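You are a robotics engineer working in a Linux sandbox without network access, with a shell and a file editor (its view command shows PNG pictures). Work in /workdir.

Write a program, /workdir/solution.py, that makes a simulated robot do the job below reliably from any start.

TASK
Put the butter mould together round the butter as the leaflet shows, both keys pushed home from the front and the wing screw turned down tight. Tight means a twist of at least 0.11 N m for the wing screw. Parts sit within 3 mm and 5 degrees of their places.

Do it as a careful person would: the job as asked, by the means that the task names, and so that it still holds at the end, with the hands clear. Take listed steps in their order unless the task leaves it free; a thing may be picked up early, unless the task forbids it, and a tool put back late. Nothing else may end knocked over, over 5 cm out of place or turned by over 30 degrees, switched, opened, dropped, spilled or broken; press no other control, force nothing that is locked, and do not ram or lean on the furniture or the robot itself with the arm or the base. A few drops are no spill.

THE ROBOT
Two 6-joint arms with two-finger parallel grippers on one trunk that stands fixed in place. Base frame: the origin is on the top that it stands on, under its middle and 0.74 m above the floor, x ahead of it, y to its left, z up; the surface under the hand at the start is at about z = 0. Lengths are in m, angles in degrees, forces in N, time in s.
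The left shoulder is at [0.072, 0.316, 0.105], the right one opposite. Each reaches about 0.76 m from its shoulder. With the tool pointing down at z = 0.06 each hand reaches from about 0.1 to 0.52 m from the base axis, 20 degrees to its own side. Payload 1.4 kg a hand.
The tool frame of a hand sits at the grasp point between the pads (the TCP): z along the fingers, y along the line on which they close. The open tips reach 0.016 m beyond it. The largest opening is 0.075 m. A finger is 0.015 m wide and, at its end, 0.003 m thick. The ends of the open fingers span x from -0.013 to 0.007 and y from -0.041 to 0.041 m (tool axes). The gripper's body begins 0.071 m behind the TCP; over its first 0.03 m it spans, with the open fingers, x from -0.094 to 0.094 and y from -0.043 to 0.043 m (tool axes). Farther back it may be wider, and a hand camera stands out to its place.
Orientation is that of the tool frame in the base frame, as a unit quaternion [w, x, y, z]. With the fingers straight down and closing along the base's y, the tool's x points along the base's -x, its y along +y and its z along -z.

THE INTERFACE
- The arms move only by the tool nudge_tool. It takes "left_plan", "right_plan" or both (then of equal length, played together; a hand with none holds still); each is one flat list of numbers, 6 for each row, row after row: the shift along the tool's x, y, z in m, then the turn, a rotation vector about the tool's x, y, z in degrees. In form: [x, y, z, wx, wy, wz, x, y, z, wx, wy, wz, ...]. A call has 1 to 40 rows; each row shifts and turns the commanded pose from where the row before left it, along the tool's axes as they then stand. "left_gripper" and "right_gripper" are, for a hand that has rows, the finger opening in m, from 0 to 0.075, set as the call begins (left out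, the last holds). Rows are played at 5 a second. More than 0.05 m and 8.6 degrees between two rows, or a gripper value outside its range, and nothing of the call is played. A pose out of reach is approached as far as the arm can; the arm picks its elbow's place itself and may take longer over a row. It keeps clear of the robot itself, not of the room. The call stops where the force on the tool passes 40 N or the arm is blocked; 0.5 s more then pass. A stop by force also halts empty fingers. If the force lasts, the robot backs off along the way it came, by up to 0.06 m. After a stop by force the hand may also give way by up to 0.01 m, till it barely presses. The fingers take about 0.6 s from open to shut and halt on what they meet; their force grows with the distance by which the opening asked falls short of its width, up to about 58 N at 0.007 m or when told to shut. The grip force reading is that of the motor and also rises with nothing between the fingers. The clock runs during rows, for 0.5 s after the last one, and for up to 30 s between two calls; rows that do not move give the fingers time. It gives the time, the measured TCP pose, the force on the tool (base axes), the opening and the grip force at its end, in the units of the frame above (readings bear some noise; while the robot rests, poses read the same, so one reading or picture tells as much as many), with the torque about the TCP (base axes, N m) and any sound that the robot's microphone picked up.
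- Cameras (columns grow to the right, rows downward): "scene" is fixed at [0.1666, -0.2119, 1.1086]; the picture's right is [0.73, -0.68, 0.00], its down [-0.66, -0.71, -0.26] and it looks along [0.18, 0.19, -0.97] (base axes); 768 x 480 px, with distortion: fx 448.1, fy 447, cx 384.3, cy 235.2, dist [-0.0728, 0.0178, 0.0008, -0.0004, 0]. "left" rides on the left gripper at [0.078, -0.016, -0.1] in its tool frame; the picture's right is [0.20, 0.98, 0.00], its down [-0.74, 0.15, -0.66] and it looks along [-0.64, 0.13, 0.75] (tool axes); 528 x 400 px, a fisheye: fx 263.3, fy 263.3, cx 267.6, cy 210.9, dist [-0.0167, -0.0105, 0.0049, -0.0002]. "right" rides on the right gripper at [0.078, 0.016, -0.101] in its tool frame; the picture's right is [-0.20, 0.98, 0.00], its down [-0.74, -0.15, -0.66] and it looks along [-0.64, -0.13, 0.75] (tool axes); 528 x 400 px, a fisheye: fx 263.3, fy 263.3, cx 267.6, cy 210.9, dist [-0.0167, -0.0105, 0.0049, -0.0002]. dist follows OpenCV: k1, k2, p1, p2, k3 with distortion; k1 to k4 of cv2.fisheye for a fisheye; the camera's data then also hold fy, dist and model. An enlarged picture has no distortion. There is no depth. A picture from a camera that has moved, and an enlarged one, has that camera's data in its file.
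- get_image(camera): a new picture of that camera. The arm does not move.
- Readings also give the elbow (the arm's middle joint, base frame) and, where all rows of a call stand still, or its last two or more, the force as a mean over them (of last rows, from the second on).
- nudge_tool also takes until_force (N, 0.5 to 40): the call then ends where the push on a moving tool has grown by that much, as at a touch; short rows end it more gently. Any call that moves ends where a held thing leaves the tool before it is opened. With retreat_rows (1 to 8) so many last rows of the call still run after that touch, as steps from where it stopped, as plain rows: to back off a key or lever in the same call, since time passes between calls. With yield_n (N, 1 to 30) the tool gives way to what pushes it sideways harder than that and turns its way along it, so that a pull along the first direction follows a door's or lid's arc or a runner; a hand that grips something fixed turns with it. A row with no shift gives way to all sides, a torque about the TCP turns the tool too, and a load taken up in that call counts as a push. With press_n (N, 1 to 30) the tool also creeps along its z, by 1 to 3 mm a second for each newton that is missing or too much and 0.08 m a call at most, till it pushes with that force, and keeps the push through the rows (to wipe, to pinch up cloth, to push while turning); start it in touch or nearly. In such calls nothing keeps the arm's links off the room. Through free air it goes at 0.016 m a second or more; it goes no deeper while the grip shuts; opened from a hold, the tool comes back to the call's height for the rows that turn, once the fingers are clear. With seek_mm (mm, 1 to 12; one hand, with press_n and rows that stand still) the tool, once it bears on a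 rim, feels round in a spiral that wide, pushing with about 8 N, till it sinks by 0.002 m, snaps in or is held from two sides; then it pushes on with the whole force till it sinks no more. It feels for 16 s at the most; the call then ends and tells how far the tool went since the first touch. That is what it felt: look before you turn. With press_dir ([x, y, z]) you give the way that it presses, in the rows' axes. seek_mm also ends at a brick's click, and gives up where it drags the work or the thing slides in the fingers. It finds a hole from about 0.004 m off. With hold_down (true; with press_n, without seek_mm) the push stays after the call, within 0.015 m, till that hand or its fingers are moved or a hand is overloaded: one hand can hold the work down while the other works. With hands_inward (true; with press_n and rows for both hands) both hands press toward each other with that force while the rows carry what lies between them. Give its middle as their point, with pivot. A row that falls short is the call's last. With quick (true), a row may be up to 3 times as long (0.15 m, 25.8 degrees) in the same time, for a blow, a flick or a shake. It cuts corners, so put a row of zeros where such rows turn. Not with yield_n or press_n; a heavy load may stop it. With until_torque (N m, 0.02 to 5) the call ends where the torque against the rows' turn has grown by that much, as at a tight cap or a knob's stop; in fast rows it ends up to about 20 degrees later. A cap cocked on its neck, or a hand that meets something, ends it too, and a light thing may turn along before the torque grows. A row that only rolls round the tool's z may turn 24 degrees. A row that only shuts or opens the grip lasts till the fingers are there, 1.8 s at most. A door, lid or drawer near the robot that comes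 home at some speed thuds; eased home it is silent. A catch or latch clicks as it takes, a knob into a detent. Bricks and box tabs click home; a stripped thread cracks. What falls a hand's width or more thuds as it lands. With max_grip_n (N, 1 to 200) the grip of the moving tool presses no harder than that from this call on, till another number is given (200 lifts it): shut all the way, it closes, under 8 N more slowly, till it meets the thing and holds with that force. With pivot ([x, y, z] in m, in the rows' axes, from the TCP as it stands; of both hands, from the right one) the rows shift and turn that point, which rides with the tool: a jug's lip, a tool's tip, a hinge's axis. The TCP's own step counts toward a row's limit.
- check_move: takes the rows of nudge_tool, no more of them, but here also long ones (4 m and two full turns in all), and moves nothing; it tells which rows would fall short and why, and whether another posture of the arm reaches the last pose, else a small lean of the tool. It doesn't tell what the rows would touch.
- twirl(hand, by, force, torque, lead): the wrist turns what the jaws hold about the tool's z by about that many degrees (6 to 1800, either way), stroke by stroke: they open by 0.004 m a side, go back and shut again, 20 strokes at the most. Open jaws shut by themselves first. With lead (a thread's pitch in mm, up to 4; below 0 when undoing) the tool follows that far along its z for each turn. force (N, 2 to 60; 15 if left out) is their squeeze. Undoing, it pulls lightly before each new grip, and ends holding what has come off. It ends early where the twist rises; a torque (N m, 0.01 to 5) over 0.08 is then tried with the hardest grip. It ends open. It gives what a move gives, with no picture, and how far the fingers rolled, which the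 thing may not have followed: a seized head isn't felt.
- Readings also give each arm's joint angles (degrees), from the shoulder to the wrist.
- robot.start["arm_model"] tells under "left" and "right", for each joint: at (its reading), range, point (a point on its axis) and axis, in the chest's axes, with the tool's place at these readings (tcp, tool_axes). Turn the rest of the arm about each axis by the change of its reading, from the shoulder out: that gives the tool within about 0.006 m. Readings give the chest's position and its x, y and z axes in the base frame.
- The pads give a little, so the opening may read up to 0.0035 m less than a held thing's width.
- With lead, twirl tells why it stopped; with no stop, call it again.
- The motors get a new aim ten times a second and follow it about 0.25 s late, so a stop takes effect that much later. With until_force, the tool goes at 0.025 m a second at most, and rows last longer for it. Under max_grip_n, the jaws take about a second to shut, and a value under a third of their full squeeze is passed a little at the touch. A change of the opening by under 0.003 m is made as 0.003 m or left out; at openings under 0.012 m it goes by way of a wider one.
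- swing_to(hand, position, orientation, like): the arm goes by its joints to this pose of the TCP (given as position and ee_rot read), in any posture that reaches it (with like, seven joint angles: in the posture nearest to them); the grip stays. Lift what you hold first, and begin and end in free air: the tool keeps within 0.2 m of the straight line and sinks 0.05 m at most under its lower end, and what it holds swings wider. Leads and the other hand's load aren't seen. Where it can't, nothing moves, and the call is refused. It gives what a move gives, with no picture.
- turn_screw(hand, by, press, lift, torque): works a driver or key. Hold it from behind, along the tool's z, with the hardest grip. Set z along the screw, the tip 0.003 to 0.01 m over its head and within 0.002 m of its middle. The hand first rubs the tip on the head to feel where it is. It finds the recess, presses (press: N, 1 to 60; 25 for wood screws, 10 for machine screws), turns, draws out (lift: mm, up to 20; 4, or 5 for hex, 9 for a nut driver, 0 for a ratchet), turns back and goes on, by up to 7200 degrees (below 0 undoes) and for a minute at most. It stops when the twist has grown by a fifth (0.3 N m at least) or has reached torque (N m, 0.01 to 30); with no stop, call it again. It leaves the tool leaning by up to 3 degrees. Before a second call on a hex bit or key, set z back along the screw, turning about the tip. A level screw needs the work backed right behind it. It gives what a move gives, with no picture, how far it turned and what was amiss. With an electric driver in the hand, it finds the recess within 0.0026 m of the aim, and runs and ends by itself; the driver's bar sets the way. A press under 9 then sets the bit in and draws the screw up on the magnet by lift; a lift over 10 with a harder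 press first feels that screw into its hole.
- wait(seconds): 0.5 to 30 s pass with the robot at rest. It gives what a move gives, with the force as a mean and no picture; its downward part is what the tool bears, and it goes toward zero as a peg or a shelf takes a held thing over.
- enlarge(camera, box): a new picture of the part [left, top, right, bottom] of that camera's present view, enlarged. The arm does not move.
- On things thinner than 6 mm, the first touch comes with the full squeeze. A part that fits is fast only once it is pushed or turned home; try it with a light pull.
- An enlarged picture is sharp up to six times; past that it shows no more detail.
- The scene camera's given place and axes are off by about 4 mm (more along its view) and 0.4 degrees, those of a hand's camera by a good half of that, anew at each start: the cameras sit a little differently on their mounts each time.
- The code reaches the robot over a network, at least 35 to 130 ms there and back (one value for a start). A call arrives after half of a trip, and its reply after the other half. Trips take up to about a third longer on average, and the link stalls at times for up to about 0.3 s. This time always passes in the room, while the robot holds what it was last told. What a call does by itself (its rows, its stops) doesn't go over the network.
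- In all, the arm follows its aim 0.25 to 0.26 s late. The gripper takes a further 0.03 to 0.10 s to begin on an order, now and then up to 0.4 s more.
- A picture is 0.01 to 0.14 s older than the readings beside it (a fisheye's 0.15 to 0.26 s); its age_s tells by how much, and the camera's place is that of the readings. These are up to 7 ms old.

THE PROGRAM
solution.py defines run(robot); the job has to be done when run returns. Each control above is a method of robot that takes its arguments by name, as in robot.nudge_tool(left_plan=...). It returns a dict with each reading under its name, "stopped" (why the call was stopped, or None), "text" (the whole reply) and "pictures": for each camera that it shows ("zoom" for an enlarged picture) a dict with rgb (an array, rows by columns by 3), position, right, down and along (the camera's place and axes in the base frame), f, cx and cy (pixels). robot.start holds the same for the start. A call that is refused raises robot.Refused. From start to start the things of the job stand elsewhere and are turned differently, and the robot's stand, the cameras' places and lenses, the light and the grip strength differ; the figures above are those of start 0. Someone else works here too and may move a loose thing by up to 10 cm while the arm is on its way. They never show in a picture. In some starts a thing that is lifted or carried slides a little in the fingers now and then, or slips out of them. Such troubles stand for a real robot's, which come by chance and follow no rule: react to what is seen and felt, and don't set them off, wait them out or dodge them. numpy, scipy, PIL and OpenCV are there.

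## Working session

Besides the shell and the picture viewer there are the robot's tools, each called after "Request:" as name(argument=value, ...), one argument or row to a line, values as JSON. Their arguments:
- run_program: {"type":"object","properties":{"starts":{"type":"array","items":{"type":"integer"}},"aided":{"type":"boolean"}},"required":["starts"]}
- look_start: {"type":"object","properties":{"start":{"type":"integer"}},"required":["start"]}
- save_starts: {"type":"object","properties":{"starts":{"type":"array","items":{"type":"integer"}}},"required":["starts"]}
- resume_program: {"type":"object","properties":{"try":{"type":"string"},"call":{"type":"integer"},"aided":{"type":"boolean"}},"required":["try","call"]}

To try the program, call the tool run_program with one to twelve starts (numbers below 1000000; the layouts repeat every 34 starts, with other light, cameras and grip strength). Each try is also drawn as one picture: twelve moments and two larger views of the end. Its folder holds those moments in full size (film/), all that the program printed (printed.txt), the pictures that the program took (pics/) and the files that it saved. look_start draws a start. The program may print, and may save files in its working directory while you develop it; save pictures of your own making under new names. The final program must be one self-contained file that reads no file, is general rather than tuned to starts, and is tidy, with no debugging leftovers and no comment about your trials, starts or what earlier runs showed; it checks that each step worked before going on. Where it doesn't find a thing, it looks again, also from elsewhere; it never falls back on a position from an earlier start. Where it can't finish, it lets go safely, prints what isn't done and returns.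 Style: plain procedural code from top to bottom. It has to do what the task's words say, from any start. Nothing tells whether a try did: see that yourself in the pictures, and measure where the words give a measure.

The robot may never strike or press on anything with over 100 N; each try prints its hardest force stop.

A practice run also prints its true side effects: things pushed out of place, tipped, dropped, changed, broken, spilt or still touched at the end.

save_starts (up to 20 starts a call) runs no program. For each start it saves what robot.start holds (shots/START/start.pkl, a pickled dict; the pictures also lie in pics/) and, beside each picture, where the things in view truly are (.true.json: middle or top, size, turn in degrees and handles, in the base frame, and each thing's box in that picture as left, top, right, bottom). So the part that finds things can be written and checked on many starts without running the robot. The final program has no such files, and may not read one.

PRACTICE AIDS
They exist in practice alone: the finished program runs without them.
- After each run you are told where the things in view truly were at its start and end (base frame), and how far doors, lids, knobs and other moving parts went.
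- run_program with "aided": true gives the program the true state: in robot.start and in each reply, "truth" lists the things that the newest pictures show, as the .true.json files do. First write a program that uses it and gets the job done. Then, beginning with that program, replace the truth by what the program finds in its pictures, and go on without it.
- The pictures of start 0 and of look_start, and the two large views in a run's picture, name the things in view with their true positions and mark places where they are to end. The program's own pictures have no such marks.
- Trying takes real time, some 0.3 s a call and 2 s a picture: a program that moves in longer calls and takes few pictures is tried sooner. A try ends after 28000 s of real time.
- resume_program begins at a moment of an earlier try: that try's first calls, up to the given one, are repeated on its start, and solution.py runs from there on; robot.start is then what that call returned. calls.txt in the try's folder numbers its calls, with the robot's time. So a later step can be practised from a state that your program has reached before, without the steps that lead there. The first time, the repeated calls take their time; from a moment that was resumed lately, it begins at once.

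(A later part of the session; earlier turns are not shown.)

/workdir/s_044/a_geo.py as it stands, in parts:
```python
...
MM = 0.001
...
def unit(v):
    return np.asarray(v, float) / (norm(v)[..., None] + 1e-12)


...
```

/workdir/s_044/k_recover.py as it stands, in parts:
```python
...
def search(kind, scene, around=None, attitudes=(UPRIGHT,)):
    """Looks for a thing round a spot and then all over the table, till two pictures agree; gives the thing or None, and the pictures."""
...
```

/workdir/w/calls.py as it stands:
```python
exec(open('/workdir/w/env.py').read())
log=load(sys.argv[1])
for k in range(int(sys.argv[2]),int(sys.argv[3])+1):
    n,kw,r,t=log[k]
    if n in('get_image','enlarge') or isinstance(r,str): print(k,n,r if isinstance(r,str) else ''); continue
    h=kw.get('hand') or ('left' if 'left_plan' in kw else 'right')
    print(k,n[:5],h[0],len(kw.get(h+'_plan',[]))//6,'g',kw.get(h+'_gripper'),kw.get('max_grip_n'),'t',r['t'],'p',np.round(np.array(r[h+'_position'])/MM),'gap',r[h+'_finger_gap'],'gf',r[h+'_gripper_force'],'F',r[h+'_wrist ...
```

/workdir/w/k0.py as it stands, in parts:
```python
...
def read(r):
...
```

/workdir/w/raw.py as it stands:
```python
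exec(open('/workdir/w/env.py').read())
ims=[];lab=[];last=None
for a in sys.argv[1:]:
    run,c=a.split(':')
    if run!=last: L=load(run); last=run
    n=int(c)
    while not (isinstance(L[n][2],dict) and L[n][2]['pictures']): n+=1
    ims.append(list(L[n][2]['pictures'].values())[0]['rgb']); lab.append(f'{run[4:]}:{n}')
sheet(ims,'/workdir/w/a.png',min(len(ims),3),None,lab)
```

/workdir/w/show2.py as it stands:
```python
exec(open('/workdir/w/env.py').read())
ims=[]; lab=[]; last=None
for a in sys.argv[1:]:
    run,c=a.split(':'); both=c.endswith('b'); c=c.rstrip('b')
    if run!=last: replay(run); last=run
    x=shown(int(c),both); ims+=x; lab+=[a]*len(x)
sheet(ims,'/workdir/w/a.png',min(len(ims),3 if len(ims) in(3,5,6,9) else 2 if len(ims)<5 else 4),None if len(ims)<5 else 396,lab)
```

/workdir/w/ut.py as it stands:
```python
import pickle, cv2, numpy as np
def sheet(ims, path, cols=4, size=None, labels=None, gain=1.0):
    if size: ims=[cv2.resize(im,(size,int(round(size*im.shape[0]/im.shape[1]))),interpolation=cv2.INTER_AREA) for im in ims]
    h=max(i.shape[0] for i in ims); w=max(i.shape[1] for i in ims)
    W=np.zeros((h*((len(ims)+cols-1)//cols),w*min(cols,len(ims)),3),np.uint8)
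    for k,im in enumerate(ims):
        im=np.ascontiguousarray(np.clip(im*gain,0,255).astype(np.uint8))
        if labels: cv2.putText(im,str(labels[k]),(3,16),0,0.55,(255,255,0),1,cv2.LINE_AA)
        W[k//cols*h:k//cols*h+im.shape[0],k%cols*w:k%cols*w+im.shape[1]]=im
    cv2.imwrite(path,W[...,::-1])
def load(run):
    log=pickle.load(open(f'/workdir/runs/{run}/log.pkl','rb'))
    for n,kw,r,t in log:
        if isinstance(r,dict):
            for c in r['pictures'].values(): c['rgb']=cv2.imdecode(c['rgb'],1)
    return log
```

View /workdir/w/a.png

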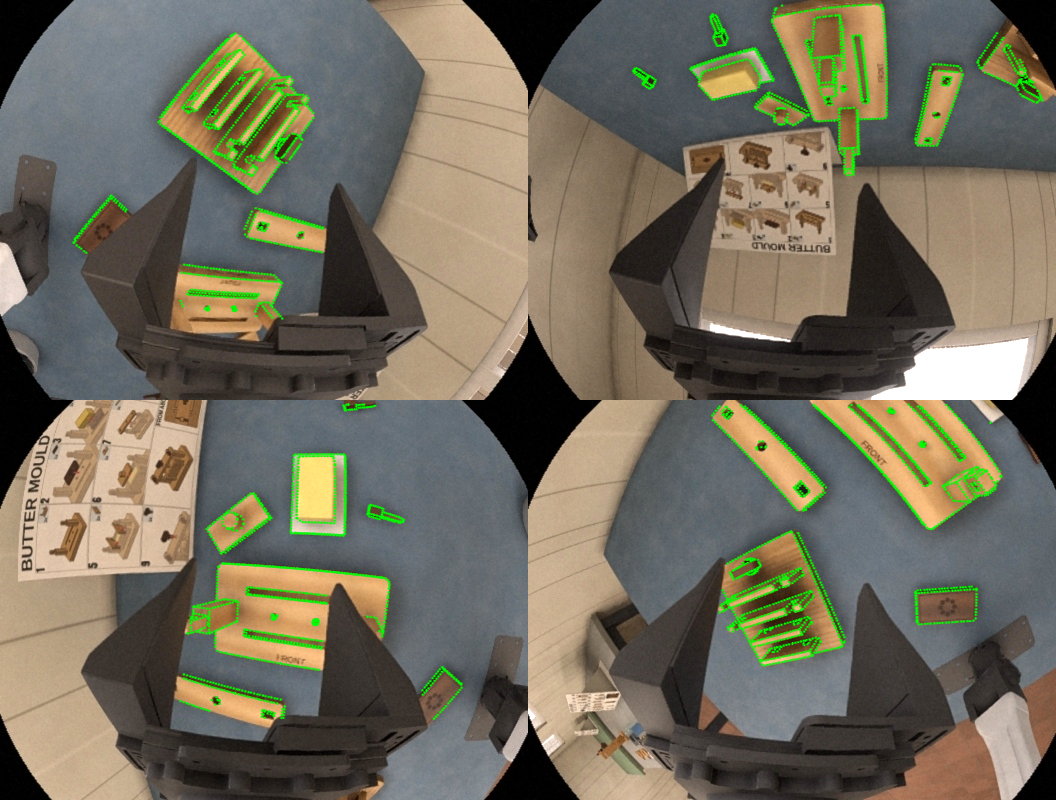

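```bash
cd /workdir; awk '/STEP first key$/,/STEP wing screw/' runs/044_start36/trace.txt | sed 's/shift \[[^]]*\]//' | cut -c1-140 | grep -v "look . key.*w0\.[0-9]* *$" | head -130
```

```text
 557 STEP first key
 557 pick right key (354.2,-387.9,0.0,42.0) grip [  0. -18.  19.] tilt 0 lean 0  up [0. 0. 1.]
 574   gap 13.0
 578   look r | load m0.73/323 slip [-0.   0.5 -0.6] [-1.7  0.  -0.2]
 578 set_down (360.0,-400.0,0.0,-30.0)
 582   look r | load m0.72/325 slip [-0.   0.5 -0.5] [-1.9  0.  -0. ]
 587 pick right key (360.0,-400.0,0.0,-30.0) grip [  0. -25.  20.] tilt -38 lean 0  up [0. 0. 1.]
 599   gap 13.0
 603   look r | load m0.69/101 slip [0.1 1.9 1.6] [ 2.5 -0.  -0. ]
 603 insert first key
 607   look r base m0.81/1082 w0.78  | load m0.71/101 off [  5.9 -56.9  14.4] [-0.8 -0.4 -1.1]
 610   look r base m0.80/1058 w0.76  | load m0.70/101 off [ -0.5 -56.6  17.8] [ 0.2 -0.1 -0.1]
 614   look r base m0.82/1174 w0.79  | load m0.71/101 off [  2.8 -45.3   2. ] [-0.1 -0.1 -0.1]
 617   look r base m0.80/1135 w0.75  | load m0.70/101 off [ -0.2 -44.4   3.1] [-0.   0.1  0.4]
 623   feed [ 3.4  5.5 -2.2]
 625   look r base m0.82/844 w0.79  | load m0.67/101 off [-0.6 -1.   1.7] [-0.9  0.2 -0.7]
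 630   look r key m0.65/216 w0.78  at (99.7,0.1,131.9,0.3)
 630 STEP second key
 630 pick right key (283.7,-245.0,0.0,-101.1) grip [  0. -18.  19.] tilt 0 lean 0  up [0. 0. 1.]
 639   gap 13.0
 643   look r | load m0.71/161 slip [-0.   0.2  1.6] [ 0.6 -0.   0. ]
 643 set_down (285.0,-175.0,0.0,30.0)
 647   look r | load m0.72/159 slip [-0.   0.1  1.7] [ 0.3 -0.  -0.1]
 652 pick left key (285.0,-175.0,0.0,30.0) grip [  0. -18.  19.] tilt -30 lean 0  up [0. 0. 1.]
 672   gap 13.0
 676   look l | load m0.69/349 slip [0.3 2.8 1. ] [ 2.5 -0.2 -0.3]
 676 insert second key
 680   look l base m0.76/205 w0.62  | load m0.68/349 off [ -4.6 -56.6  14.7] [ 2.1 -0.  -0.4]
 683   look l base m0.75/209 w0.59  | load m0.68/350 off [  0.8 -55.5  17.6] [ 0.   0.2 -0.3]
 687   look l base m0.80/399 w0.75  | load m0.69/267 off [ -1.3 -45.3   4. ] [-0.2 -0.5 -0.1]
 690   look l base m0.80/414 w0.75  | load m0.69/248 off [  0.9 -46.2   1.9] [ 0.1 -0.3  0.3]
 693   look l base m0.81/442 w0.77  | load m0.69/252 off [ -1.  -44.    3.4] [ 0.1 -0.1  0.2]
 696   look l base m0.82/450 w0.78  | load m0.67/242 off [  0.4 -44.    2.8] [ 0.1  0.3 -0. ]
 699   look l base m0.80/421 w0.75  | load m0.68/256 off [  0.1 -45.3   3.2] [ 0.1 -0.1  0. ]
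 702   feed [ 3.9 12.1 -6. ]
 706   look l | load m0.68/351 slip [0.1 2.8 1.1] [ 2.7 -0.2 -0.1]
 709   look l base m0.77/194 w0.63  | load m0.69/348 off [  1.3 -57.2  18. ] [-0.2  0.5  0.2]
 713   look l base m0.81/408 w0.76  | load m0.69/263 off [ -0.7 -45.2   4. ] [ 0.1 -0.3 -0.1]
 716   look l base m0.79/413 w0.75  | load m0.70/260 off [ -1.9 -44.6   3.2] [0.1 0.1 0. ]
 719   look l base m0.80/460 w0.74  | load m0.67/232 off [  0.6 -43.3   2.3] [0.  0.1 0.1]
 722   look l base m0.80/404 w0.76  | load m0.69/256 off [  0.2 -46.1   3.1] [-0.1 -0.1  0.1]
 725   feed [ 4.4 12.5 -6. ]
 729   look l | load m0.69/351 slip [0.  2.4 0.9] [ 2.6 -0.2 -0.1]
 732   look l base m0.77/204 w0.61  | load m0.69/350 off [ -0.2 -56.7  16.6] [-0.2  0.2  0.1]
 736   look l base m0.81/412 w0.76  | load m0.67/267 off [ -0.6 -44.5   5. ] [ 0.2 -0.4 -0. ]
 739   look l base m0.81/423 w0.76  | load m0.68/254 off [  0.4 -44.7   3.8] [ 0.   0.1 -0. ]
 742   feed [ 4.3 12.1 -5.2]
 746   look l | load m0.68/351 slip [0.  2.3 0.8] [ 2.6 -0.2 -0. ]
 749   look l base m0.78/200 w0.63  | load m0.69/349 off [  1.4 -57.3  17.4] [-0.1  0.5  0.4]
 753   look l base m0.81/421 w0.77  | load m0.69/252 off [ -0.5 -45.2   2.9] [ 0.2 -0.3 -0. ]
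 756   look l base m0.79/472 w0.76  | load m0.69/237 off [ -1.9 -43.6   1.1] [ 0.3 -0.1  0. ]
 759   look l base m0.82/456 w0.80  | load m0.68/222 off [  0.7 -44.6   0.9] [-0.   0.1  0.3]
 762   look l base m0.81/425 w0.78  | load m0.68/244 off [ -0.6 -45.4   2. ] [-0.3  0.  -0.2]
 765   look l base m0.81/429 w0.76  | load m0.67/248 off [  0.6 -45.2   2.7] [ 0.3  0.  -0. ]
 768   look l base m0.78/439 w0.73  | load m0.68/237 off [  0.1 -45.2   1.8] [ 0.2 -0.  -0. ]
 771   feed [ 2.7 13.4 -7. ]
 775   look l | load m0.69/350 slip [0.  2.1 0.7] [ 2.6 -0.1 -0. ]
 778   look l base m0.78/196 w0.65  | load m0.69/349 off [  0.5 -57.3  17.6] [-0.5  0.4  0.3]
 782   look l base m0.81/427 w0.77  | load m0.69/231 off [  2.  -45.6   0.9] [ 0.3 -0.3  0.3]
 785   look l base m0.82/451 w0.78  | load m0.69/220 off [  1.2 -44.2   1. ] [-0.1 -0.2 -0.2]
 788   look l base m0.81/437 w0.77  | load m0.68/224 off [  2.4 -45.6   0.6] [ 0.3 -0.2 -0.1]
 791   look l base m0.80/431 w0.76  | load m0.67/226 off [  1.4 -45.6   0.7] [ 0.2 -0.1 -0.1]
 793   feed [ 4.3 11.8 -9.8]
 797   look l | load m0.70/347 slip [0.  2.  0.8] [ 2.8 -0.2  0. ]
 800   look l base m0.76/219 w0.60  | load m0.70/348 off [ -0.1 -55.4  16.2] [0.3 0.6 0.3]
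 804   look l base m0.82/471 w0.79  | load m0.68/226 off [ -0.3 -43.3   1.5] [ 0.1 -0.1 -0. ]
 807   look l base m0.76/446 w0.71  | load m0.67/239 off [  0.6 -44.    2.9] [-0.  -0.2  0.2]
 810   look l base m0.81/460 w0.77  | load m0.67/226 off [ -0.2 -44.1   1.5] [ 0.1  0.1 -0. ]
 813   look l base m0.82/434 w0.78  | load m0.68/235 off [ -0.3 -45.1   1.7] [-0.  -0.1  0.1]
 816   look l base m0.81/410 w0.77  | load m0.69/241 off [  0.7 -46.1   1.9] [-0.1 -0.1 -0.3]
 819   feed [ 4.4 12.6 -6.7]
 823   look l | load m0.70/347 slip [0.  1.9 0.7] [ 2.8 -0.2  0. ]
 823 TROUBLE insert the second key does not go in
 823 STEP recover+
 825 STEP second key+
 825 insert second key
 829   look l base m0.75/269 w0.63  | load m0.70/349 off [ -0.4 -50.3  14.8] [ 1.3  0.2 -0.2]
 832   look l base m0.74/209 w0.59  | load m0.69/348 off [ -0.4 -55.4  18.4] [ 0.2 -0.1  0.1]
 836   look l base m0.77/440 w0.73  | load m0.69/251 off [ -2.6 -43.6   2.6] [ 0.8 -0.3 -0.4]
 839   look l base m0.81/429 w0.76  | load m0.67/244 off [  0.6 -44.9   2.7] [ 0.  -0.1  0.2]
 842   look l base m0.81/420 w0.77  | load m0.68/246 off [  1.2 -45.7   2.8] [-0.  -0.2  0.1]
 845   look l base m0.76/408 w0.72  | load m0.69/248 off [ -1.3 -45.8   1.8] [ 0.1 -0.  -0.2]
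 848   look l base m0.82/450 w0.78  | load m0.68/244 off [  0.9 -43.1   4.4] [-0.5  0.3  0.1]
 851   look l base m0.80/410 w0.76  | load m0.67/255 off [  0.1 -45.6   3.2] [ 0.  -0.2  0.1]
 854   feed [ 4.  13.  -5.8]
 858   look l | load m0.70/347 slip [0.  2.  0.8] [ 2.9 -0.2 -0. ]
 861   look l base m0.78/182 w0.64  | load m0.70/348 off [  1.4 -58.1  18.1] [-0.3  0.4  0.2]
 865   look l base m0.80/415 w0.75  | load m0.71/263 off [ -2.5 -44.3   3.7] [ 0.  -0.5  0. ]
 868   look l base m0.80/418 w0.76  | load m0.68/247 off [ -0.1 -44.6   3.1] [-0.1  0.2 -0.2]
 871   feed [ 4.4 12.9 -5.2]
 875   look l | load m0.70/348 slip [0.1 2.  0.8] [ 2.9 -0.1  0. ]
 878   look l base m0.77/205 w0.61  | load m0.69/348 off [  0.9 -56.6  17.6] [-0.1  0.4  0.2]
 882   look l base m0.80/394 w0.75  | load m0.69/267 off [  0.5 -45.2   5.3] [-0.2 -0.4  0.1]
 885   look l base m0.82/448 w0.78  | load m0.68/237 off [  0.3 -43.5   2.8] [-0.1 -0.   0.2]
 888   look l base m0.80/425 w0.77  | load m0.69/251 off [ -0.3 -44.6   3.3] [ 0.2 -0.2 -0.1]
 891   look l base m0.81/404 w0.77  | load m0.67/255 off [  0.9 -45.3   3.6] [ 0.2  0.2 -0.1]
 894   look l base m0.81/422 w0.77  | load m0.68/253 off [ -1.  -45.1   3.1] [0.3 0.3 0.2]
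 897   look l base m0.82/433 w0.78  | load m0.69/247 off [  1.2 -44.4   3.8] [-0.  -0.1 -0.1]
 900   feed [ 4.9 12.5 -5.3]
 904   look l | load m0.70/348 slip [0.  2.1 0.9] [ 3.1 -0.2  0. ]
 907   look l base m0.79/192 w0.65  | load m0.68/346 off [  1.3 -57.   18.6] [-0.4  0.1  0.4]
 911   look l base m0.81/413 w0.77  | load m0.69/257 off [ -1.2 -45.7   3.3] [ 0.2 -0.3 -0.3]
 914   look l base m0.82/438 w0.80  | load m0.69/238 off [ -0.1 -44.9   2.2] [-0.  -0.1  0.1]
 917   feed [ 4.9 12.6 -6.9]
 921   look l | load m0.70/346 slip [0.  2.1 0.9] [ 3.1 -0.2 -0. ]
 924   look l base m0.76/209 w0.60  | load m0.68/346 off [  1.2 -55.8  17.4] [-0.2  0.5  0.4]
 928   look l base m0.80/473 w0.75  | load m0.68/213 off [  1.5 -43.6   0.6] [ 0.6 -0.3  0. ]
 931   look l base m0.81/422 w0.78  | load m0.67/221 off [  1.9 -47.    0.5] [-0.7 -0.3 -0.2]
 934   look l base m0.83/458 w0.80  | load m0.67/216 off [  1.  -44.4   0.5] [ 0.4  0.3 -0.1]
 937   feed [ 4.7 12.5 -8.9]
 941   look l | load m0.69/348 slip [0.  2.1 1. ] [ 3.3 -0.2  0. ]
 944   look l base m0.76/227 w0.60  | load m0.69/347 off [ -1.4 -55.2  16.7] [-0.3  0.5  0.3]
 948   look l base m0.81/457 w0.78  | load m0.68/235 off [ -1.3 -44.    1.9] [ 0.7 -0.2 -0.1]
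 951   look l base m0.81/432 w0.77  | load m0.69/227 off [  0.3 -44.8   1.4] [ 0.1 -0.2 -0.1]
 954   feed [ 4.4 13.  -6.8]
 958   look l | load m0.68/348 slip [0. 2. 1.] [ 3.3 -0.2  0. ]
 958 TROUBLE insert the second key does not go in
 958 STEP recover++
 960 STEP second key++
 960 insert second key
 964   look l base m0.74/286 w0.62  | load m0.70/348 off [ -0.1 -50.   14. ] [ 1.2 -0.3 -0. ]
 967   look l base m0.77/205 w0.63  | load m0.68/348 off [  0.5 -55.9  18.7] [-0.1  0.4 -0.2]
 971   look l base m0.64/469 w0.61  | load m0.67/240 off [ -2.5 -42.2   2.1] [ 1.2 -0.7 -0.2]
 974   look l base m0.80/404 w0.76  | load m0.68/253 off [  0.5 -46.4   3.5] [-0.5  0.1  0. ]
 977   look l base m0.81/412 w0.78  | load m0.68/257 off [ -0.1 -45.6   3.7] [ 0.  -0.   0.4]
 980   feed [ 4.7 12.9 -5.5]
 984   look l | load m0.69/349 slip [0.1 2.  0.9] [ 3.4 -0.1 -0. ]
 987   look l base m0.77/214 w0.63  | load m0.68/349 off [  0.9 -55.5  17.2] [-0.1  0.3  0.1]
 991   look l base m0.78/414 w0.75  | load m0.68/256 off [ -0.5 -45.3   3.7] [ 0.3 -0.3 -0.2]
 994   look l base m0.81/426 w0.77  | load m0.67/247 off [ -0.1 -44.8   3.6] [-0.1 -0.1  0.2]
```

```bash
cd /workdir; awk '/STEP second key\+\+$/,/STEP wing screw/' runs/044_start36/trace.txt | sed 's/shift \[[^]]*\]//' | cut -c1-140 | tail -12; python3 w/calls.py 044_start36 697 704 | grep nudge;  python3 w/calls.py 044_start36 995 1016 | grep nudge; python3 w/show2.py 044_start36:699b 044_start36:676 044_start36:617
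```

```text
 971   look l base m0.64/469 w0.61  | load m0.67/240 off [ -2.5 -42.2   2.1] [ 1.2 -0.7 -0.2]
 974   look l base m0.80/404 w0.76  | load m0.68/253 off [  0.5 -46.4   3.5] [-0.5  0.1  0. ]
 977   look l base m0.81/412 w0.78  | load m0.68/257 off [ -0.1 -45.6   3.7] [ 0.  -0.   0.4]
 980   feed [ 4.7 12.9 -5.5]
 984   look l | load m0.69/349 slip [0.1 2.  0.9] [ 3.4 -0.1 -0. ]
 987   look l base m0.77/214 w0.63  | load m0.68/349 off [  0.9 -55.5  17.2] [-0.1  0.3  0.1]
 991   look l base m0.78/414 w0.75  | load m0.68/256 off [ -0.5 -45.3   3.7] [ 0.3 -0.3 -0.2]
 994   look l base m0.81/426 w0.77  | load m0.67/247 off [ -0.1 -44.8   3.6] [-0.1 -0.1  0.2]
1000   feed [ 4.6  4.3 -0.9]
1002   look l base m0.77/960 w0.74  | load m0.70/167 off [ 0.5 -1.   1.8] [-1.4  0.6  0.5]
1007   look l key m0.64/206 w0.69  at (-99.5,-1.1,131.9,0.3)
1007 STEP wing screw
697 nudge l 7 g None None t 808.8 p [146.  80. 158.] gap 0.013 gf 56.0 F [2.5, -2.0, 2.1] 
700 nudge l 5 g None None t 810.7 p [148.  84. 157.] gap 0.013 gf 56.3 F [1.4, -3.1, 6.5] 
701 nudge l 4 g None None t 812.1 p [152.  88. 157.] gap 0.013 gf 55.9 F [0.1, -3.7, 4.5] 
702 nudge l 4 g None None t 813.4 p [154.  92. 158.] gap 0.013 gf 56.3 F [-0.9, -5.0, 2.8] 
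703 nudge l 5 g None None t 815.0 p [148.  79. 156.] gap 0.013 gf 55.8 F [-0.1, 2.7, -2.3] 
704 nudge l 4 g None None t 816.4 p [142.  70. 170.] gap 0.013 gf 55.8 F [-3.9, 3.1, -5.0] 
995 nudge l 5 g None None t 1068.6 p [147.  86. 156.] gap 0.013 gf 55.9 F [0.0, -3.2, 4.2] 
996 nudge l 4 g None None t 1070.0 p [152.  91. 156.] gap 0.013 gf 56.2 F [2.0, -2.3, 4.7] 
997 nudge l 4 g None None t 1071.4 p [155. 100. 157.] gap 0.013 gf 55.9 F [-0.4, -3.6, 2.3] 
998 nudge l 4 g None None t 1072.8 p [159. 109. 156.] gap 0.013 gf 56.0 F [-1.0, -0.7, -2.4] 
999 nudge l 4 g None None t 1074.2 p [164. 118. 156.] gap 0.013 gf 56.2 F [-1.1, -0.7, -1.6] 
1000 nudge l 4 g None None t 1075.5 p [166. 124. 156.] gap 0.013 gf 56.4 F [-3.3, -3.5, -5.3] 
1003 nudge l 1 g 0.022 200 t 1077.0 p [167. 125. 156.] gap 0.0218 gf 0.0 F [-0.2, -1.9, -1.7] 
1004 nudge l 4 g None None t 1078.4 p [169. 125. 174.] gap 0.0218 gf 0.0 F [-1.3, 1.2, -4.3] 
1005 nudge l 3 g None None t 1079.6 p [169. 127. 216.] gap 0.0218 gf 0.0 F [-0.6, -0.8, -3.5] 
1009 nudge l 26 g 0.07200000000000001 None t 1087.0 p [502. 438. 127.] gap 0.0718 gf 0.0 F [-0.7, 1.2, 0.0] 
1012 nudge l 8 g None None t 1089.5 p [497. 442.  76.] gap 0.0718 gf 0.0 F [2.7, 0.9, 1.0] 
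1015 nudge l 7 g None None t 1091.7 p [495. 441.  78.] gap 0.0718 gf 0.1 F [8.1, 2.8, 1.7] 
```

View /workdir/w/a.png

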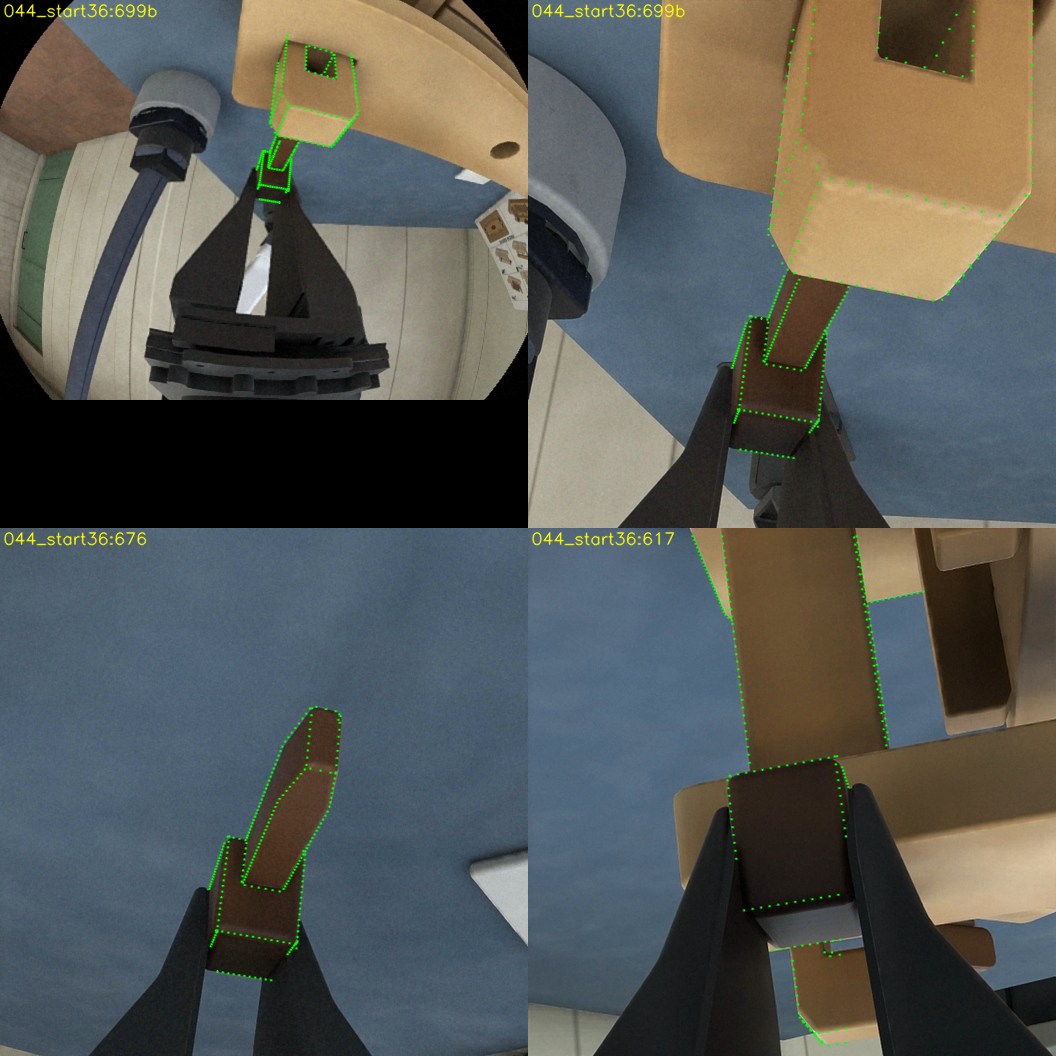

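```bash
cd /workdir; cat > w/t62.py <<'E'
exec(open('/workdir/w/env.py').read())
import glob,os,re
for d in sorted(glob.glob('runs/036_start*')+glob.glob('runs/04[04]_start*')):
    run=os.path.basename(d); L=open(d+'/trace.txt').read().split('\n'); log=None; cur=None
    for i,l in enumerate(L):
        w=l.split()
        if len(w)<2: continue
        if w[1]=='pick': grip=re.search(r'grip \[([^]]*)\] tilt (-?\d+)',l); grip=grip and grip.group(1).split()[1]+'/'+grip.group(2)
        if w[1]=='insert': cur=l
        if w[1]=='feed' and 'key' in cur:
            log=log or load(run); k=int(w[0]); a=k
            while log[a][0]=='nudge_tool': a-=1
            b=a
            while log[b][0]!='nudge_tool': b-=1
            h='left' if 'left_plan' in log[k][1] else 'right'
            P=np.array([log[j][2][h+'_position'] for j in [b]+list(range(a+1,k+1))]); F=np.array([log[j][2][h+'_wrist_force'] for j in range(a+1,k+1)])
            u=unit((P[-1]-P[0])*(1,1,0)); nxt=L[i+1]
            ok=re.search(r'off \[([^]]*)\]',nxt); ok=ok and ' '.join(ok.group(1).split())
            print(run[:3],run[9:],k,h[0],grip,'step',np.round(np.diff(P@u)/MM).astype(int),'F',np.round(F@u).astype(int),'Fz',np.round(F[:,2]).astype(int),'|',ok)
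E
python3 w/t62.py | awk '{k=$1$2; n[k]++; if(n[k]<=6) print}'
```

```text
036 11 565 l -25./-38 step [9 9 8 7 9 4] F [-2 -4 -5 -3 -2 -7] Fz [ 3  0 -1 -2 -1 -1] | 0.3 -0.6 0.6
036 11 611 l -25./-38 step [10  9  9  8  8  2] F [-1 -3 -6 -3 -3 -7] Fz [ 4 -2 -3 -3 -3  0] | -0.1 -1. 1.3
036 12 534 l -18./-15 step [ 7  6  9 13  9  2] F [-5 -6 -7 -5 -6 -9] Fz [4 4 3 3 2 4] | 0.6 -0.3 1.5
036 12 588 r -18./-30 step [7 5 1] F [-4 -5 -7] Fz [3 2 2] | None
036 12 611 r -18./-30 step [ 6  9  9 10  9  0] F [-4 -5 -4  0 -3 -6] Fz [ 4  3  2 -1  0  2] | -0.4 -0.5 1.6
036 14 624 l -25./-38 step [ 7 10  8  8  8  5] F [-1 -1 -1 -2 -2 -5] Fz [ 2  2 -1 -3 -2 -1] | 0.2 -0.2 0.3
036 14 699 l -25./-38 step [10  4  1] F [ -2  -9 -10] Fz [4 6 6] | None
036 14 725 l -25./-38 step [12  9  9  9  9  2] F [-1 -2 -2 -2 -4 -7] Fz [ 4  4 -1 -5 -2 -1] | -0.5 -0.4 1.1
036 17 518 l -18./-15 step [ 4  4  9 15 11  2] F [-5 -5 -7 -3 -3 -7] Fz [5 4 5 2 2 1] | 0.4 -1.4 1.5
036 17 596 l -18./-30 step [ 6  8  9 12  8  2] F [-5 -5 -5 -3 -3 -5] Fz [4 4 3 2 2 0] | 0.6 -1.6 1.2
036 18 682 l -18./-30 step [6 9 8 8 9 2] F [-3 -2 -2 -2 -3 -5] Fz [4 1 0 0 4 0] | -0.6 0.3 2.
036 18 760 l -18./-30 step [ 6  9  9 10  8  1] F [-2 -3 -2 -3 -3 -6] Fz [3 2 2 2 2 0] | 0.4 -1.4 1.4
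036 21 560 r -18./-30 step [ 7 10  8 11  6  5] F [-5 -4 -6  0 -6 -5] Fz [ 4  3  4 -1  4 -1] | 0.3 -0.7 2.1
036 21 651 l -25./-38 step [8 9 7 6 9 5] F [-2 -2 -4 -3 -3 -4] Fz [ 2  2 -1 -2 -2  0] | None
036 7 929 l -18./-30 step [ 5  7 11 11 10  0] F [-5  1 -3 -3 -4 -8] Fz [4 0 2 2 2 2] | 0.1 0.9 2.6
036 7 977 r -18./0 step [ 8  9 10  9  9  3] F [-3 -3 -3 -2 -2 -8] Fz [ 5  5  3 -1  1  3] | -0.5 -0.9 0.6
036 8 925 l -25./-38 step [6 7 1 1] F [-3 -5 -7 -9] Fz [6 5 2 4] | None
036 8 943 l -25./-38 step [7 6 1 1] F [-1 -4 -6 -8] Fz [5 1 2 2] | None
036 8 961 l -25./-38 step [8 5 1 1] F [-2 -4 -7 -9] Fz [7 1 3 4] | None
036 8 979 l -25./-38 step [7 8 1 1] F [-3 -5 -8 -9] Fz [8 2 6 3] | None
036 8 1009 l -25./-38 step [7 7 1 1] F [-3 -6 -8 -9] Fz [8 6 6 5] | None
036 8 1030 l -25./-38 step [7 6 1 1] F [-4 -4 -8 -9] Fz [6 4 5 3] | None
040 0 971 l -18./-15 step [ 4  4  8 14 11  3] F [-8 -6 -5 -2 -5 -5] Fz [4 4 5 0 2 1] | -0.3 -0.9 1.9
040 0 1126 l 14./0 step [ 5  5  9 17  9  1] F [-4 -6 -5 -5 -3 -7] Fz [5 5 2 3 1 2] | -0.2 -0.6 2.1
040 22 1081 l -18./-15 step [ 5  7  9 12  8  3] F [-7 -4 -5 -4 -4 -5] Fz [6 4 4 3 2 3] | 0.1 -0.1 2.
040 22 1127 l -18./-15 step [ 8  6 10 11  9  1] F [-6 -6 -5 -5 -5 -6] Fz [5 5 4 3 3 2] | 0.4 -1.2 1.3
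040 4 683 r -25./-38 step [8 1 1] F [ -5 -10 -14] Fz [-2 -2  0] | None
040 4 700 r -25./-38 step [9 8 8 8 9 1] F [-5 -5 -7 -5 -5 -8] Fz [-1 -1 -3 -2 -2 -2] | 0.4 -2.4 1.
040 4 816 l 20./0 step [9 9 6 8 9 5] F [-1 -4 -3 -2 -2 -6] Fz [ 5  4  0 -4 -3  1] | 0.8 -1.4 -0.4
044 36 623 r -25./-38 step [10  7  9  8  9  2] F [-2 -4 -7 -5 -5 -6] Fz [ 1 -2 -2 -2 -3  0] | -0.6 -1. 1.7
044 36 702 l -18./-30 step [5 5 5] F [-2 -3 -5] Fz [6 4 3] | None
044 36 725 l -18./-30 step [5 6 4] F [-2 -3 -6] Fz [7 6 2] | None
044 36 742 l -18./-30 step [5 7 2] F [-3 -2 -5] Fz [6 4 3] | None
044 36 771 l -18./-30 step [5 5 5] F [-3 -3 -5] Fz [5 6 3] | None
044 36 793 l -18./-30 step [2 5] F [-3 -2] Fz [6 6] | None
044 42 786 l -25./-38 step [8 9 9 9 8 1] F [-3 -2 -2 -3 -1 -5] Fz [ 6  0 -1 -3 -2  0] | 0.3 -0.6 0.5
044 42 832 l -25./-38 step [10  7  7  9  8  1] F [-3 -4 -4 -3 -4 -6] Fz [ 4  2  0 -1 -3  2] | 0.7 -1.8 0.6
044 44 681 r -18./-30 step [ 6  6 11  8 10  3] F [-11  -7  -6  -5  -6 -10] Fz [7 3 4 1 3 2] | -0.4 -1. 2.1
044 44 761 r -18./-15 step [ 4  7  7 10  9  1] F [ -7  -9  -6  -6  -7 -12] Fz [6 4 3 4 3 5] | None
044 44 793 r -18./-15 step [ 8  8  8  9 11  1] F [-7 -5 -3 -6 -6 -6] Fz [5 3 2 2 4 2] | 0.6 -0.7 1.9
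044 48 575 l -25./-38 step [ 9 10  8  7  9  5] F [-2 -1 -2 -1 -1 -3] Fz [ 3  3  1 -3 -4  1] | 0.5 -0.4 0.7
044 48 650 l -25./-38 step [13  9  9  9  9  2] F [-2 -4 -4 -4 -2 -7] Fz [ 4  5  5  0 -1  1] | 0.6 -0.5 0.
044 49 612 l -18./-15 step [ 3  5  6 17 12  3] F [-4 -3 -4 -3 -3 -5] Fz [5 5 5 2 2 2] | 0.6 -1.2 1.6
044 49 694 l -18./-30 step [4 8 9 9 9 4] F [-2 -3 -2 -1 -2 -4] Fz [ 4  3 -2  1  2 -2] | 0.5 -1.1 1.7
044 50 592 l -25./-38 step [10  8  9  7  9  2] F [-1 -3 -3 -4 -2 -8] Fz [ 3 -1 -2 -3 -2 -1] | 0.4 -1.4 1.6
044 50 673 l -25./-38 step [ 9  9  8  8 10  2] F [-3 -2 -4 -2 -3 -6] Fz [ 2 -2 -1 -2 -2 -1] | 0.4 -1.3 0.7
044 54 622 l -18./0 step [ 8  9 10 10  7  1] F [-4 -5 -3 -5 -4 -6] Fz [5 5 4 4 2 3] | 0.2 -0.9 1.4
044 54 694 l -18./-15 step [ 6  7  8 11  9  4] F [-4 -6 -3 -3 -4 -5] Fz [5 6 2 3 2 2] | 0.6 -1.7 1.3
044 56 841 l -18./-15 step [ 3  6  9 12 12  3] F [-2 -4 -4 -5 -4 -6] Fz [1 5 4 3 4 3] | 0.4 -2.1 2.3
044 56 893 l -18./0 step [ 6  8  8 13 10  2] F [-5 -6 -5 -7 -4 -8] Fz [5 5 5 4 2 4] | 0.3 -0.6 0.3
044 56 964 l -18./-15 step [ 4  6  9 13 11  6] F [-4 -5 -6 -4 -4 -7] Fz [5 6 4 2 3 4] | 0.6 -0.9 1.8
044 57 683 r -18./-15 step [ 5  7  8 14  9  1] F [-5 -5 -6 -5 -4 -6] Fz [4 4 5 4 2 2] | -0.5 -1.5 1.
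044 57 730 r -18./-15 step [ 6  7  8 13  9  2] F [-1 -5 -5 -5 -4 -6] Fz [2 2 4 2 2 2] | 0. -1.1 1.2
```

```bash
cd /workdir; grep -B1 -A1 "feed" runs/036_start8/trace.txt | awk '$1>900 && $1<1180' | sed 's/shift \[[^]]*\]//' | cut -c1-120 | grep -v "slip" ; grep -n "pick.*key\|TROUBLE" runs/036_start8/trace.txt | tail -8 | cut -c1-150; grep "'key'" s/b_shapes.py | cut -c1-500
```

```text
 921   look l base m0.82/1267 w0.80  | load m0.65/81 off [ -0.1 -44.4   3.1] [ 0.   0.2 -0.1]
 925   feed [15.2 12.3 -4.4]
 939   look l base m0.82/1263 w0.80  | load m0.63/75 off [ -0.6 -44.5   3.1] [ 0.   0.1 -0. ]
 943   feed [14.2 12.5 -4.4]
 957   look l base m0.82/1258 w0.80  | load m0.63/77 off [  0.1 -44.4   3.4] [-0.1 -0.1 -0. ]
 961   feed [14.1 11.7 -3.4]
 975   look l base m0.82/1261 w0.80  | load m0.64/77 off [  0.  -45.1   2. ] [ 0.   0.  -0.2]
 979   feed [13.8 12.8 -5.2]
1005   look l base m0.80/1241 w0.78  | load m0.63/78 off [  2.8 -45.6   0.8] [-0.  -0.2 -0.1]
1009   feed [14.2 12.9 -6.6]
1026   look l base m0.82/1255 w0.80  | load m0.64/82 off [  0.8 -45.9   1.9] [ 0.2 -0.2 -0.1]
1030   feed [14.9 12.7 -5.7]
1050   look l base m0.82/1255 w0.80  | load m0.66/80 off [  0.1 -44.5   2.7] [-0.3 -0.  -0. ]
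1054   feed [14.6 12.8 -4.5]
1068   look l base m0.82/1263 w0.80  | load m0.66/82 off [ -0.2 -44.4   3.2] [-0.4  0.5 -0.3]
1071   feed [ 8.4  9.  -4.7]
1097   look l base m0.82/1253 w0.80  | load m0.66/82 off [  0.7 -45.2   3.9] [-0.2 -0.1 -0.1]
1103   feed [ 5.2  3.6 -0.2]
1105   look l base m0.83/968 w0.83  | load m0.66/81 off [-0.3  0.   1.9] [-0.5  0.1 -0.6]
1152   look l base m0.79/1167 w0.76  | load m0.67/136 off [ -0.2 -44.5   4.4] [ 0.8 -0.2 -0.4]
1158   feed [ 5.3  4.5 -1.1]
1160   look l base m0.77/882 w0.73  | load m0.68/129 off [0.6 0.2 1. ] [-0.6 -0.6 -0.6]
219: 711 TROUBLE insert the second end board does not go in
278: 879 pick left key (359.5,-251.8,0.0,-171.6) grip [  0. -25.  20.] tilt -38 lean 0
325:1034 TROUBLE insert the first key does not go in
351:1110 pick left key (365.4,-181.0,0.0,159.7) grip [  0. -25.  20.] tilt -38 lean 0
    'key': shape('walnut', [prism(rect(14, 20, at=(0, -16.5)), 0, 18, bevel=2.4), prism(mirrored([(3.45, -6.5), (3.45, 18.5), (1.85, 26.5)]), 0, 9, bevel=0.5)], MM),
```

```bash
cd /workdir; sed -n 5,32p runs/044_start49/trace.txt | cut -c1-170; python3 w/calls.py 044_start49 56 70 | grep -v "get_im\|enlarge"; echo; grep -B6 -A12 "TROUBLE.*does not sit\|TROUBLE.*binds" runs/044_start42/trace.txt | sed 's/shift \[[^]]*\]//' | cut -c1-150
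```

```text
  38 STEP pattern block
  38 pick right bar (177.0,168.8,0.0,6.5) grip [ 0.  0. 18.] tilt -8 lean 0  up [0. 0. 1.]
  43   look r bar m0.93/428 w0.84 shift [-8.3 -1.6 -7.1]
  46   look r bar m0.94/399 w0.91 shift [-0.7 -0.2  0.6]
  49   look r bar m0.94/405 w0.93 shift [-0.5  0.6 -0.2]
  52   look r bar m0.94/402 w0.92 shift [-0.6  1.   0.1]
  55   look r bar m0.94/395 w0.91 shift [-0.2  0.5 -0.2]
  57   gap 53.4
  61   look r | load m0.91/395 slip [-0.9  0.1 -0.3] [-0.   0.3  1. ]
  61 set_down (335.0,-375.0,0.0,180.0)
  62 STOPPED stopped (right hand): the force on the tool passed its limit at 40 N (the readings are from after the stop); the commanded pose is now the measured one
  65   look r | load m0.94/401 slip [-1.  -0.   0.2] [0.1 0.5 0.2]
  69 TROUBLE play the right arm stopped: right hand out of reach, approached as far as the arm can
  69 STEP recover
  71 STEP pattern block+
  71 drag left (448.8,168.6,0.0,-97.0) -> (288.8,228.6,0.0,123.0)
  77   look l base m0.77/1072 w0.74 shift [ 1.1  0.8 -3.1]
  80   look l base m0.81/1001 w0.81 shift [ 0.9  0.4 -0.4]
  83   look l base m0.82/1014 w0.83 shift [0.1 0.1 0.3]
  86   look l base m0.81/1002 w0.81 shift [1.7 0.5 0.1]
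  89   look l base m0.82/1003 w0.82 shift [0.6 0.4 0.3]
  91   gap 31.8
 100   look l base m0.79/1100 w0.79 shift [5.2 0.2 2.2]
 100   base at (292.2,228.5,0.0,125.3)
 100 pick left pattern (227.1,0.7,0.0,66.9) grip [35.  0. 20.] tilt 15 lean 0  up [0. 0. 1.]
 104   look l pattern m0.94/1713 w0.90 shift [ 5.1 -1.1 -4.2]
 107   look l pattern m0.94/1730 w0.91 shift [-1.5  1.1 -0.4]
 110   look l pattern m0.94/1733 w0.90 shift [-0.5  1.1 -0.4]
56 nudge r 4 g None None t 87.6 p [152. 196.  33.] gap 0.075 gf 0.0 F [0.7, 3.4, 1.5] 
57 nudge r 1 g 0.0 200 t 89.1 p [152. 195.  33.] gap 0.0534 gf 55.5 F [-0.9, -2.4, 0.4] 
58 nudge r 4 g None None t 90.4 p [153. 193.  55.] gap 0.0534 gf 55.9 F [-2.8, -7.2, -4.1] 
59 nudge r 3 g None None t 91.6 p [155. 210.  82.] gap 0.0535 gf 55.9 F [-4.6, -31.3, -13.5] 
62 swing r 0 g None None t 92.6 p [156. 214.  82.] gap 0.0535 gf 56.4 F [1.2, 3.0, 0.6] stops so far=1, the hardest at 40 N stopped (right hand)=the force on the tool passed its limit at 40 N (the readings are from after the stop); the stopped (right hand): the force on the tool passed its limit at 40 N (
63 nudge r 39 g None None t 101.9 p [ 398. -329.   22.] gap 0.0534 gf 56.0 F [2.2, -0.3, 3.9] stops so far=1, the hardest at 40 N 
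66 nudge r 7 g None None t 104.2 p [ 396. -332.   20.] gap 0.0535 gf 56.0 F [1.2, 4.7, 16.0] stops so far=1, the hardest at 40 N 
67 nudge r 6 g None None t 106.0 p [ 396. -332.   19.] gap 0.0535 gf 56.7 F [0.3, 3.7, 25.3] stops so far=1, the hardest at 40 N 
68 nudge r 1 g 0.062 200 t 107.9 p [ 395. -328.   24.] gap 0.0625 gf 0.0 F [-0.2, 0.4, 0.6] right hand out of reach, approached as far as the arm can=row 1 (row 1: the arm can't take that pose from this posture; short by 0.0 m and 4.0 degre stops so far=1, the hardest at 40 N 
69 swing r 0 g None None t 108.6 p [ 395. -327.   24.] gap 0.0625 gf 0.2 F [0.5, 0.2, 0.1] stops so far=1, the hardest at 40 N 
70 nudge r 1 g 0.0745 200 t 109.6 p [ 395. -324.   25.] gap 0.0745 gf 0.0 F [-0.2, 0.1, 1.0] stops so far=1, the hardest at 40 N 

 360   wriggle False
 360   feed [ 1.6 -0.2 -5.2]
 362   look l base m0.71/711 w0.68  | load m0.68/63 off [4.9 1.8 4.7] [-0.3 -0.3 -0. ]
 367   look l side m0.65/248 w0.65  at (-1.0,-31.7,31.6,179.8)
 367 inspect side
 373   look r side m0.80/467 w0.74  at (-9.0,-33.7,31.6,-179.8)
 373 TROUBLE fit_part the front side does not sit in its place
 373 STEP recover+
 373 STEP front side+
 373 pick left side (294.3,248.3,31.6,120.0) grip [68.  0. 56.] tilt 0 lean 0  up [0.   0.07 1.  ]
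 379   look l side m0.62/422 w0.65  at (-8.7,-32.1,31.4,-179.5)
 382   look l side m0.55/448 w0.63  at (-8.6,-32.1,31.4,-179.5)
 385   look l side m0.56/448 w0.62  at (-8.5,-32.1,31.4,-179.5)
 387   gap 9.2
 391   look l | load m0.70/122 slip [-0.1  0.1  1.1] [ 0.1  0.3 -0.1]
 391 insert front side
 395   look l base m0.70/876 w0.67  | load m0.74/127 off [ -8.8  -0.5 158.5] [-13.8   8.6  -0.4]
 399   look l base m0.72/823 w0.64  | load m0.76/131 off [ 1.2  9.3 58.9] [-0.  -1.9  0.2]
 402   look l base m0.74/827 w0.67  | load m0.74/132 off [ 0.1 10.  65. ] [ 0.1 -0.5 -0. ]
--
 892   look l screw m0.81/367 w0.71  at (0.2,-0.0,121.6,-125.0)
 895   look l screw m0.82/363 w0.74  at (0.3,-0.1,121.7,-124.9)
 897   gap 47.5
 935   stroke True [0.11, 0.11, 0.15, 0.26] 23
 937 inspect screw
 943   look r screw m0.77/348 w0.78  at (-0.6,0.5,121.2,81.9)
 943 TROUBLE tighten the wing screw binds before it is down
 943 STEP recover+++
 943 STEP tighten+
 949   look l screw m0.80/357 w0.82  at (0.7,0.1,121.1,81.6)
 952   look l screw m0.80/383 w0.79  at (0.7,0.1,121.1,81.7)
 954   gap 47.7
 962   stroke False [0.15, 0.26, 0.11, 0.13] 23
 966   look l screw m0.66/411 w0.64  at (0.4,0.6,120.9,52.8)
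 968   gap 47.7
 987   stroke False [0.07, 0.08, 0.11, 0.07] 23
 991   look l screw m0.76/408 w0.71  at (-0.5,0.7,119.4,-128.5)
 993   gap 48.0
1011   stroke False [0.12, 0.15, 0.12, 0.09] 23
```

```bash
cd /workdir; sed -n 1,60p s/e_clear.py | cut -c1-260; python3 - <<'E'
exec(open('/workdir/w/env.py').read())
log=load('044_start49')
for k in (57,58,59,62):
    r=log[k][2]; print(k, r['right_joint angles'], r['right_elbow'], r['left_joint angles'], r['left_position'], r['left_wrist_force'], r['right_wrist_torque'])
E
ls runs/044_start49/film; python3 w/raw.py 044_start49:54 044_start49:60
```

```text
# ---------------------------------------------------------------- keeping clear of things

def row_of(a, b, count, radius):
    return np.c_[np.linspace(a, b, count), np.full(count, radius)] * MM


def gripper_balls(hand, gap):
    """The gripper as balls (x, y, z, radius) in the tool frame."""
    x, y = grid(np.linspace(-85, -2, 6), np.linspace(-34, 34, 5))
    balls = [np.c_[x, y, np.full(30, -78), np.full(30, 11)] * MM, row_of((-44, 0, -110), (-44, 0, -190), 4, 31),
             row_of((0, 0, -113), (70, -15 * SIDE[hand], -113), 5, 10), row_of((86, -18 * SIDE[hand], -108), (92, -18 * SIDE[hand], -114), 2, 17)]
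    fin = np.array([(5, 16), (-5, 16), (-17, 3), (-26, -10), (-37, -24), (-50, -37), (-70, -47), (-94, -53), (-94, -68), (-40, -60), (11, -62), (9, -45),
                    (7, -30), (7, -15), (7, 0), (6, 8), (-11, 9), (-21, -4), (-31, -17), (-60, -42), (-82, -50), (-10, -15), (-15, -35)])
    thick = np.interp(fin[:, 1], (-50, -11, 16), (23, 7.2, 2.5))
    for y in (gap / MM / 2 + 0 * thick, gap / MM / 2 + thick):
        balls += [np.c_[fin[:, 0], side * y, fin[:, 1], np.where(fin[:, 1] > 10, -3, 0)] * MM for side in (-1, 1)]
    return np.vstack(balls)


ARM_BALLS = {1: row_of((0, 0, 130), (0, 0, 264), 3, 45), 2: row_of((0, 0, 60), (245, 0, 60), 6, 42),
             3: np.vstack([row_of((0, 0, 0), (74, 0, 0), 3, 42), row_of((74, 0, 45), (74, 0, 60), 2, 32)])}


def walls_of(pr):
    """Six planes (normal, offset) that enclose a prism."""
    loop = pr['loops'][0]
    if len(loop) != 4:
        loop = rect(*(pr['high'] - pr['low'])[:2], at=(pr['high'] + pr['low'])[:2] / 2)
    normals = unit((np.roll(loop, -1, 0) - loop)[:, ::-1] * (1, -1))
    planes = np.vstack([np.c_[normals, np.zeros(4), -(normals * loop).sum(1)], (0, 0, 1, -pr['high'][2]), (0, 0, -1, pr['low'][2])])
    return np.c_[planes[:, :3] @ pr['R'].T, planes[:, 3]]


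WALLS = {kind: np.array([walls_of(pr) for pr in body['prisms']]) for kind, body in SHAPES.items()}
WALLS['butter'] = np.array([walls_of(prism(rect(95, 50), 0, 35.5))])
FIXTURES = np.array([walls_of(prism(rect(200, 110, at=(-50, 0)), 0, 900))] +
                    [walls_of(prism(rect(*size, at=root[:2] / MM), 0, height)) for root in ROOT.values() for size, height in (((110, 110), 150), ((100, 224), 60))])


def obstacles(scene):
    return np.concatenate([FIXTURES] + [WALLS[thing['kind']] @ inv(thing['pose']) for thing in scene])


def distance(walls, points):
    """How far each point is from the nearest obstacle, up to 8 cm."""
    flat_points = np.float32(points.reshape(-1, 3))
    low, high = flat_points.min(0, initial=9), flat_points.max(0, initial=-9)
    near = (walls[..., :3] @ (low + high) / 2 - np.abs(walls[..., :3]) @ (high - low) / 2 + walls[..., 3]).max(1) < 0.08
    found = np.full(len(flat_points), 0.08, np.float32)
    for planes in np.float32(walls[near]):
        beyond = planes[:, :3] @ flat_points.T + planes[:, 3:]
        found = np.minimum(found, np.minimum(beyond.max(0), 0) + np.sqrt((np.maximum(beyond, 0)**2).sum(0)))
    return found.reshape(points.shape[:-1])


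def load_balls(kind, held):
    points = SHAPES[kind]['points']
    points = points[::len(points) // 70 + 1]
57 [80.6, 49.2, 0.0, 54.8, 71.8, 79.3, -108.0] [0.0961, -0.083, 0.2771] [-24.8, -30.5, 0.0, 100.5, 79.6, 90.5, 0.0] [0.2221, 0.3767, 0.2433] [0.1, 0.1, 0.7] [0.06, -0.08, -0.01]
58 [80.5, 49.1, 0.0, 49.9, 76.9, 79.2, -108.1] [0.0962, -0.0841, 0.2782] [-24.8, -30.5, 0.0, 100.5, 79.6, 90.5, 0.0] [0.2221, 0.3767, 0.2432] [-0.1, 0.2, 0.0] [0.06, -0.02, -0.03]
59 [80.5, 52.2, 0.0, 38.8, 82.5, 79.5, -111.6] [0.0971, -0.0751, 0.2668] [-24.8, -30.5, 0.0, 100.5, 79.6, 90.5, 0.0] [0.2221, 0.3767, 0.2432] [0.6, 0.0, 0.5] [2.54, -0.29, 1.27]
62 [80.6, 52.6, 0.0, 38.2, 82.1, 79.8, -113.5] [0.0969, -0.0731, 0.266] [-24.8, -30.5, 0.0, 100.5, 79.6, 90.5, 0.0] [0.2221, 0.3765, 0.2432] [-0.2, 0.1, 0.4] [0.26, -0.09, 0.24]
00_0s.png
01_44s.png
02_102s.png
03_149s.png
04_215s.png
05_297s.png
06_407s.png
07_557s.png
08_760s.png
09_891s.png
10_1051s.png
11_1224s.png
```

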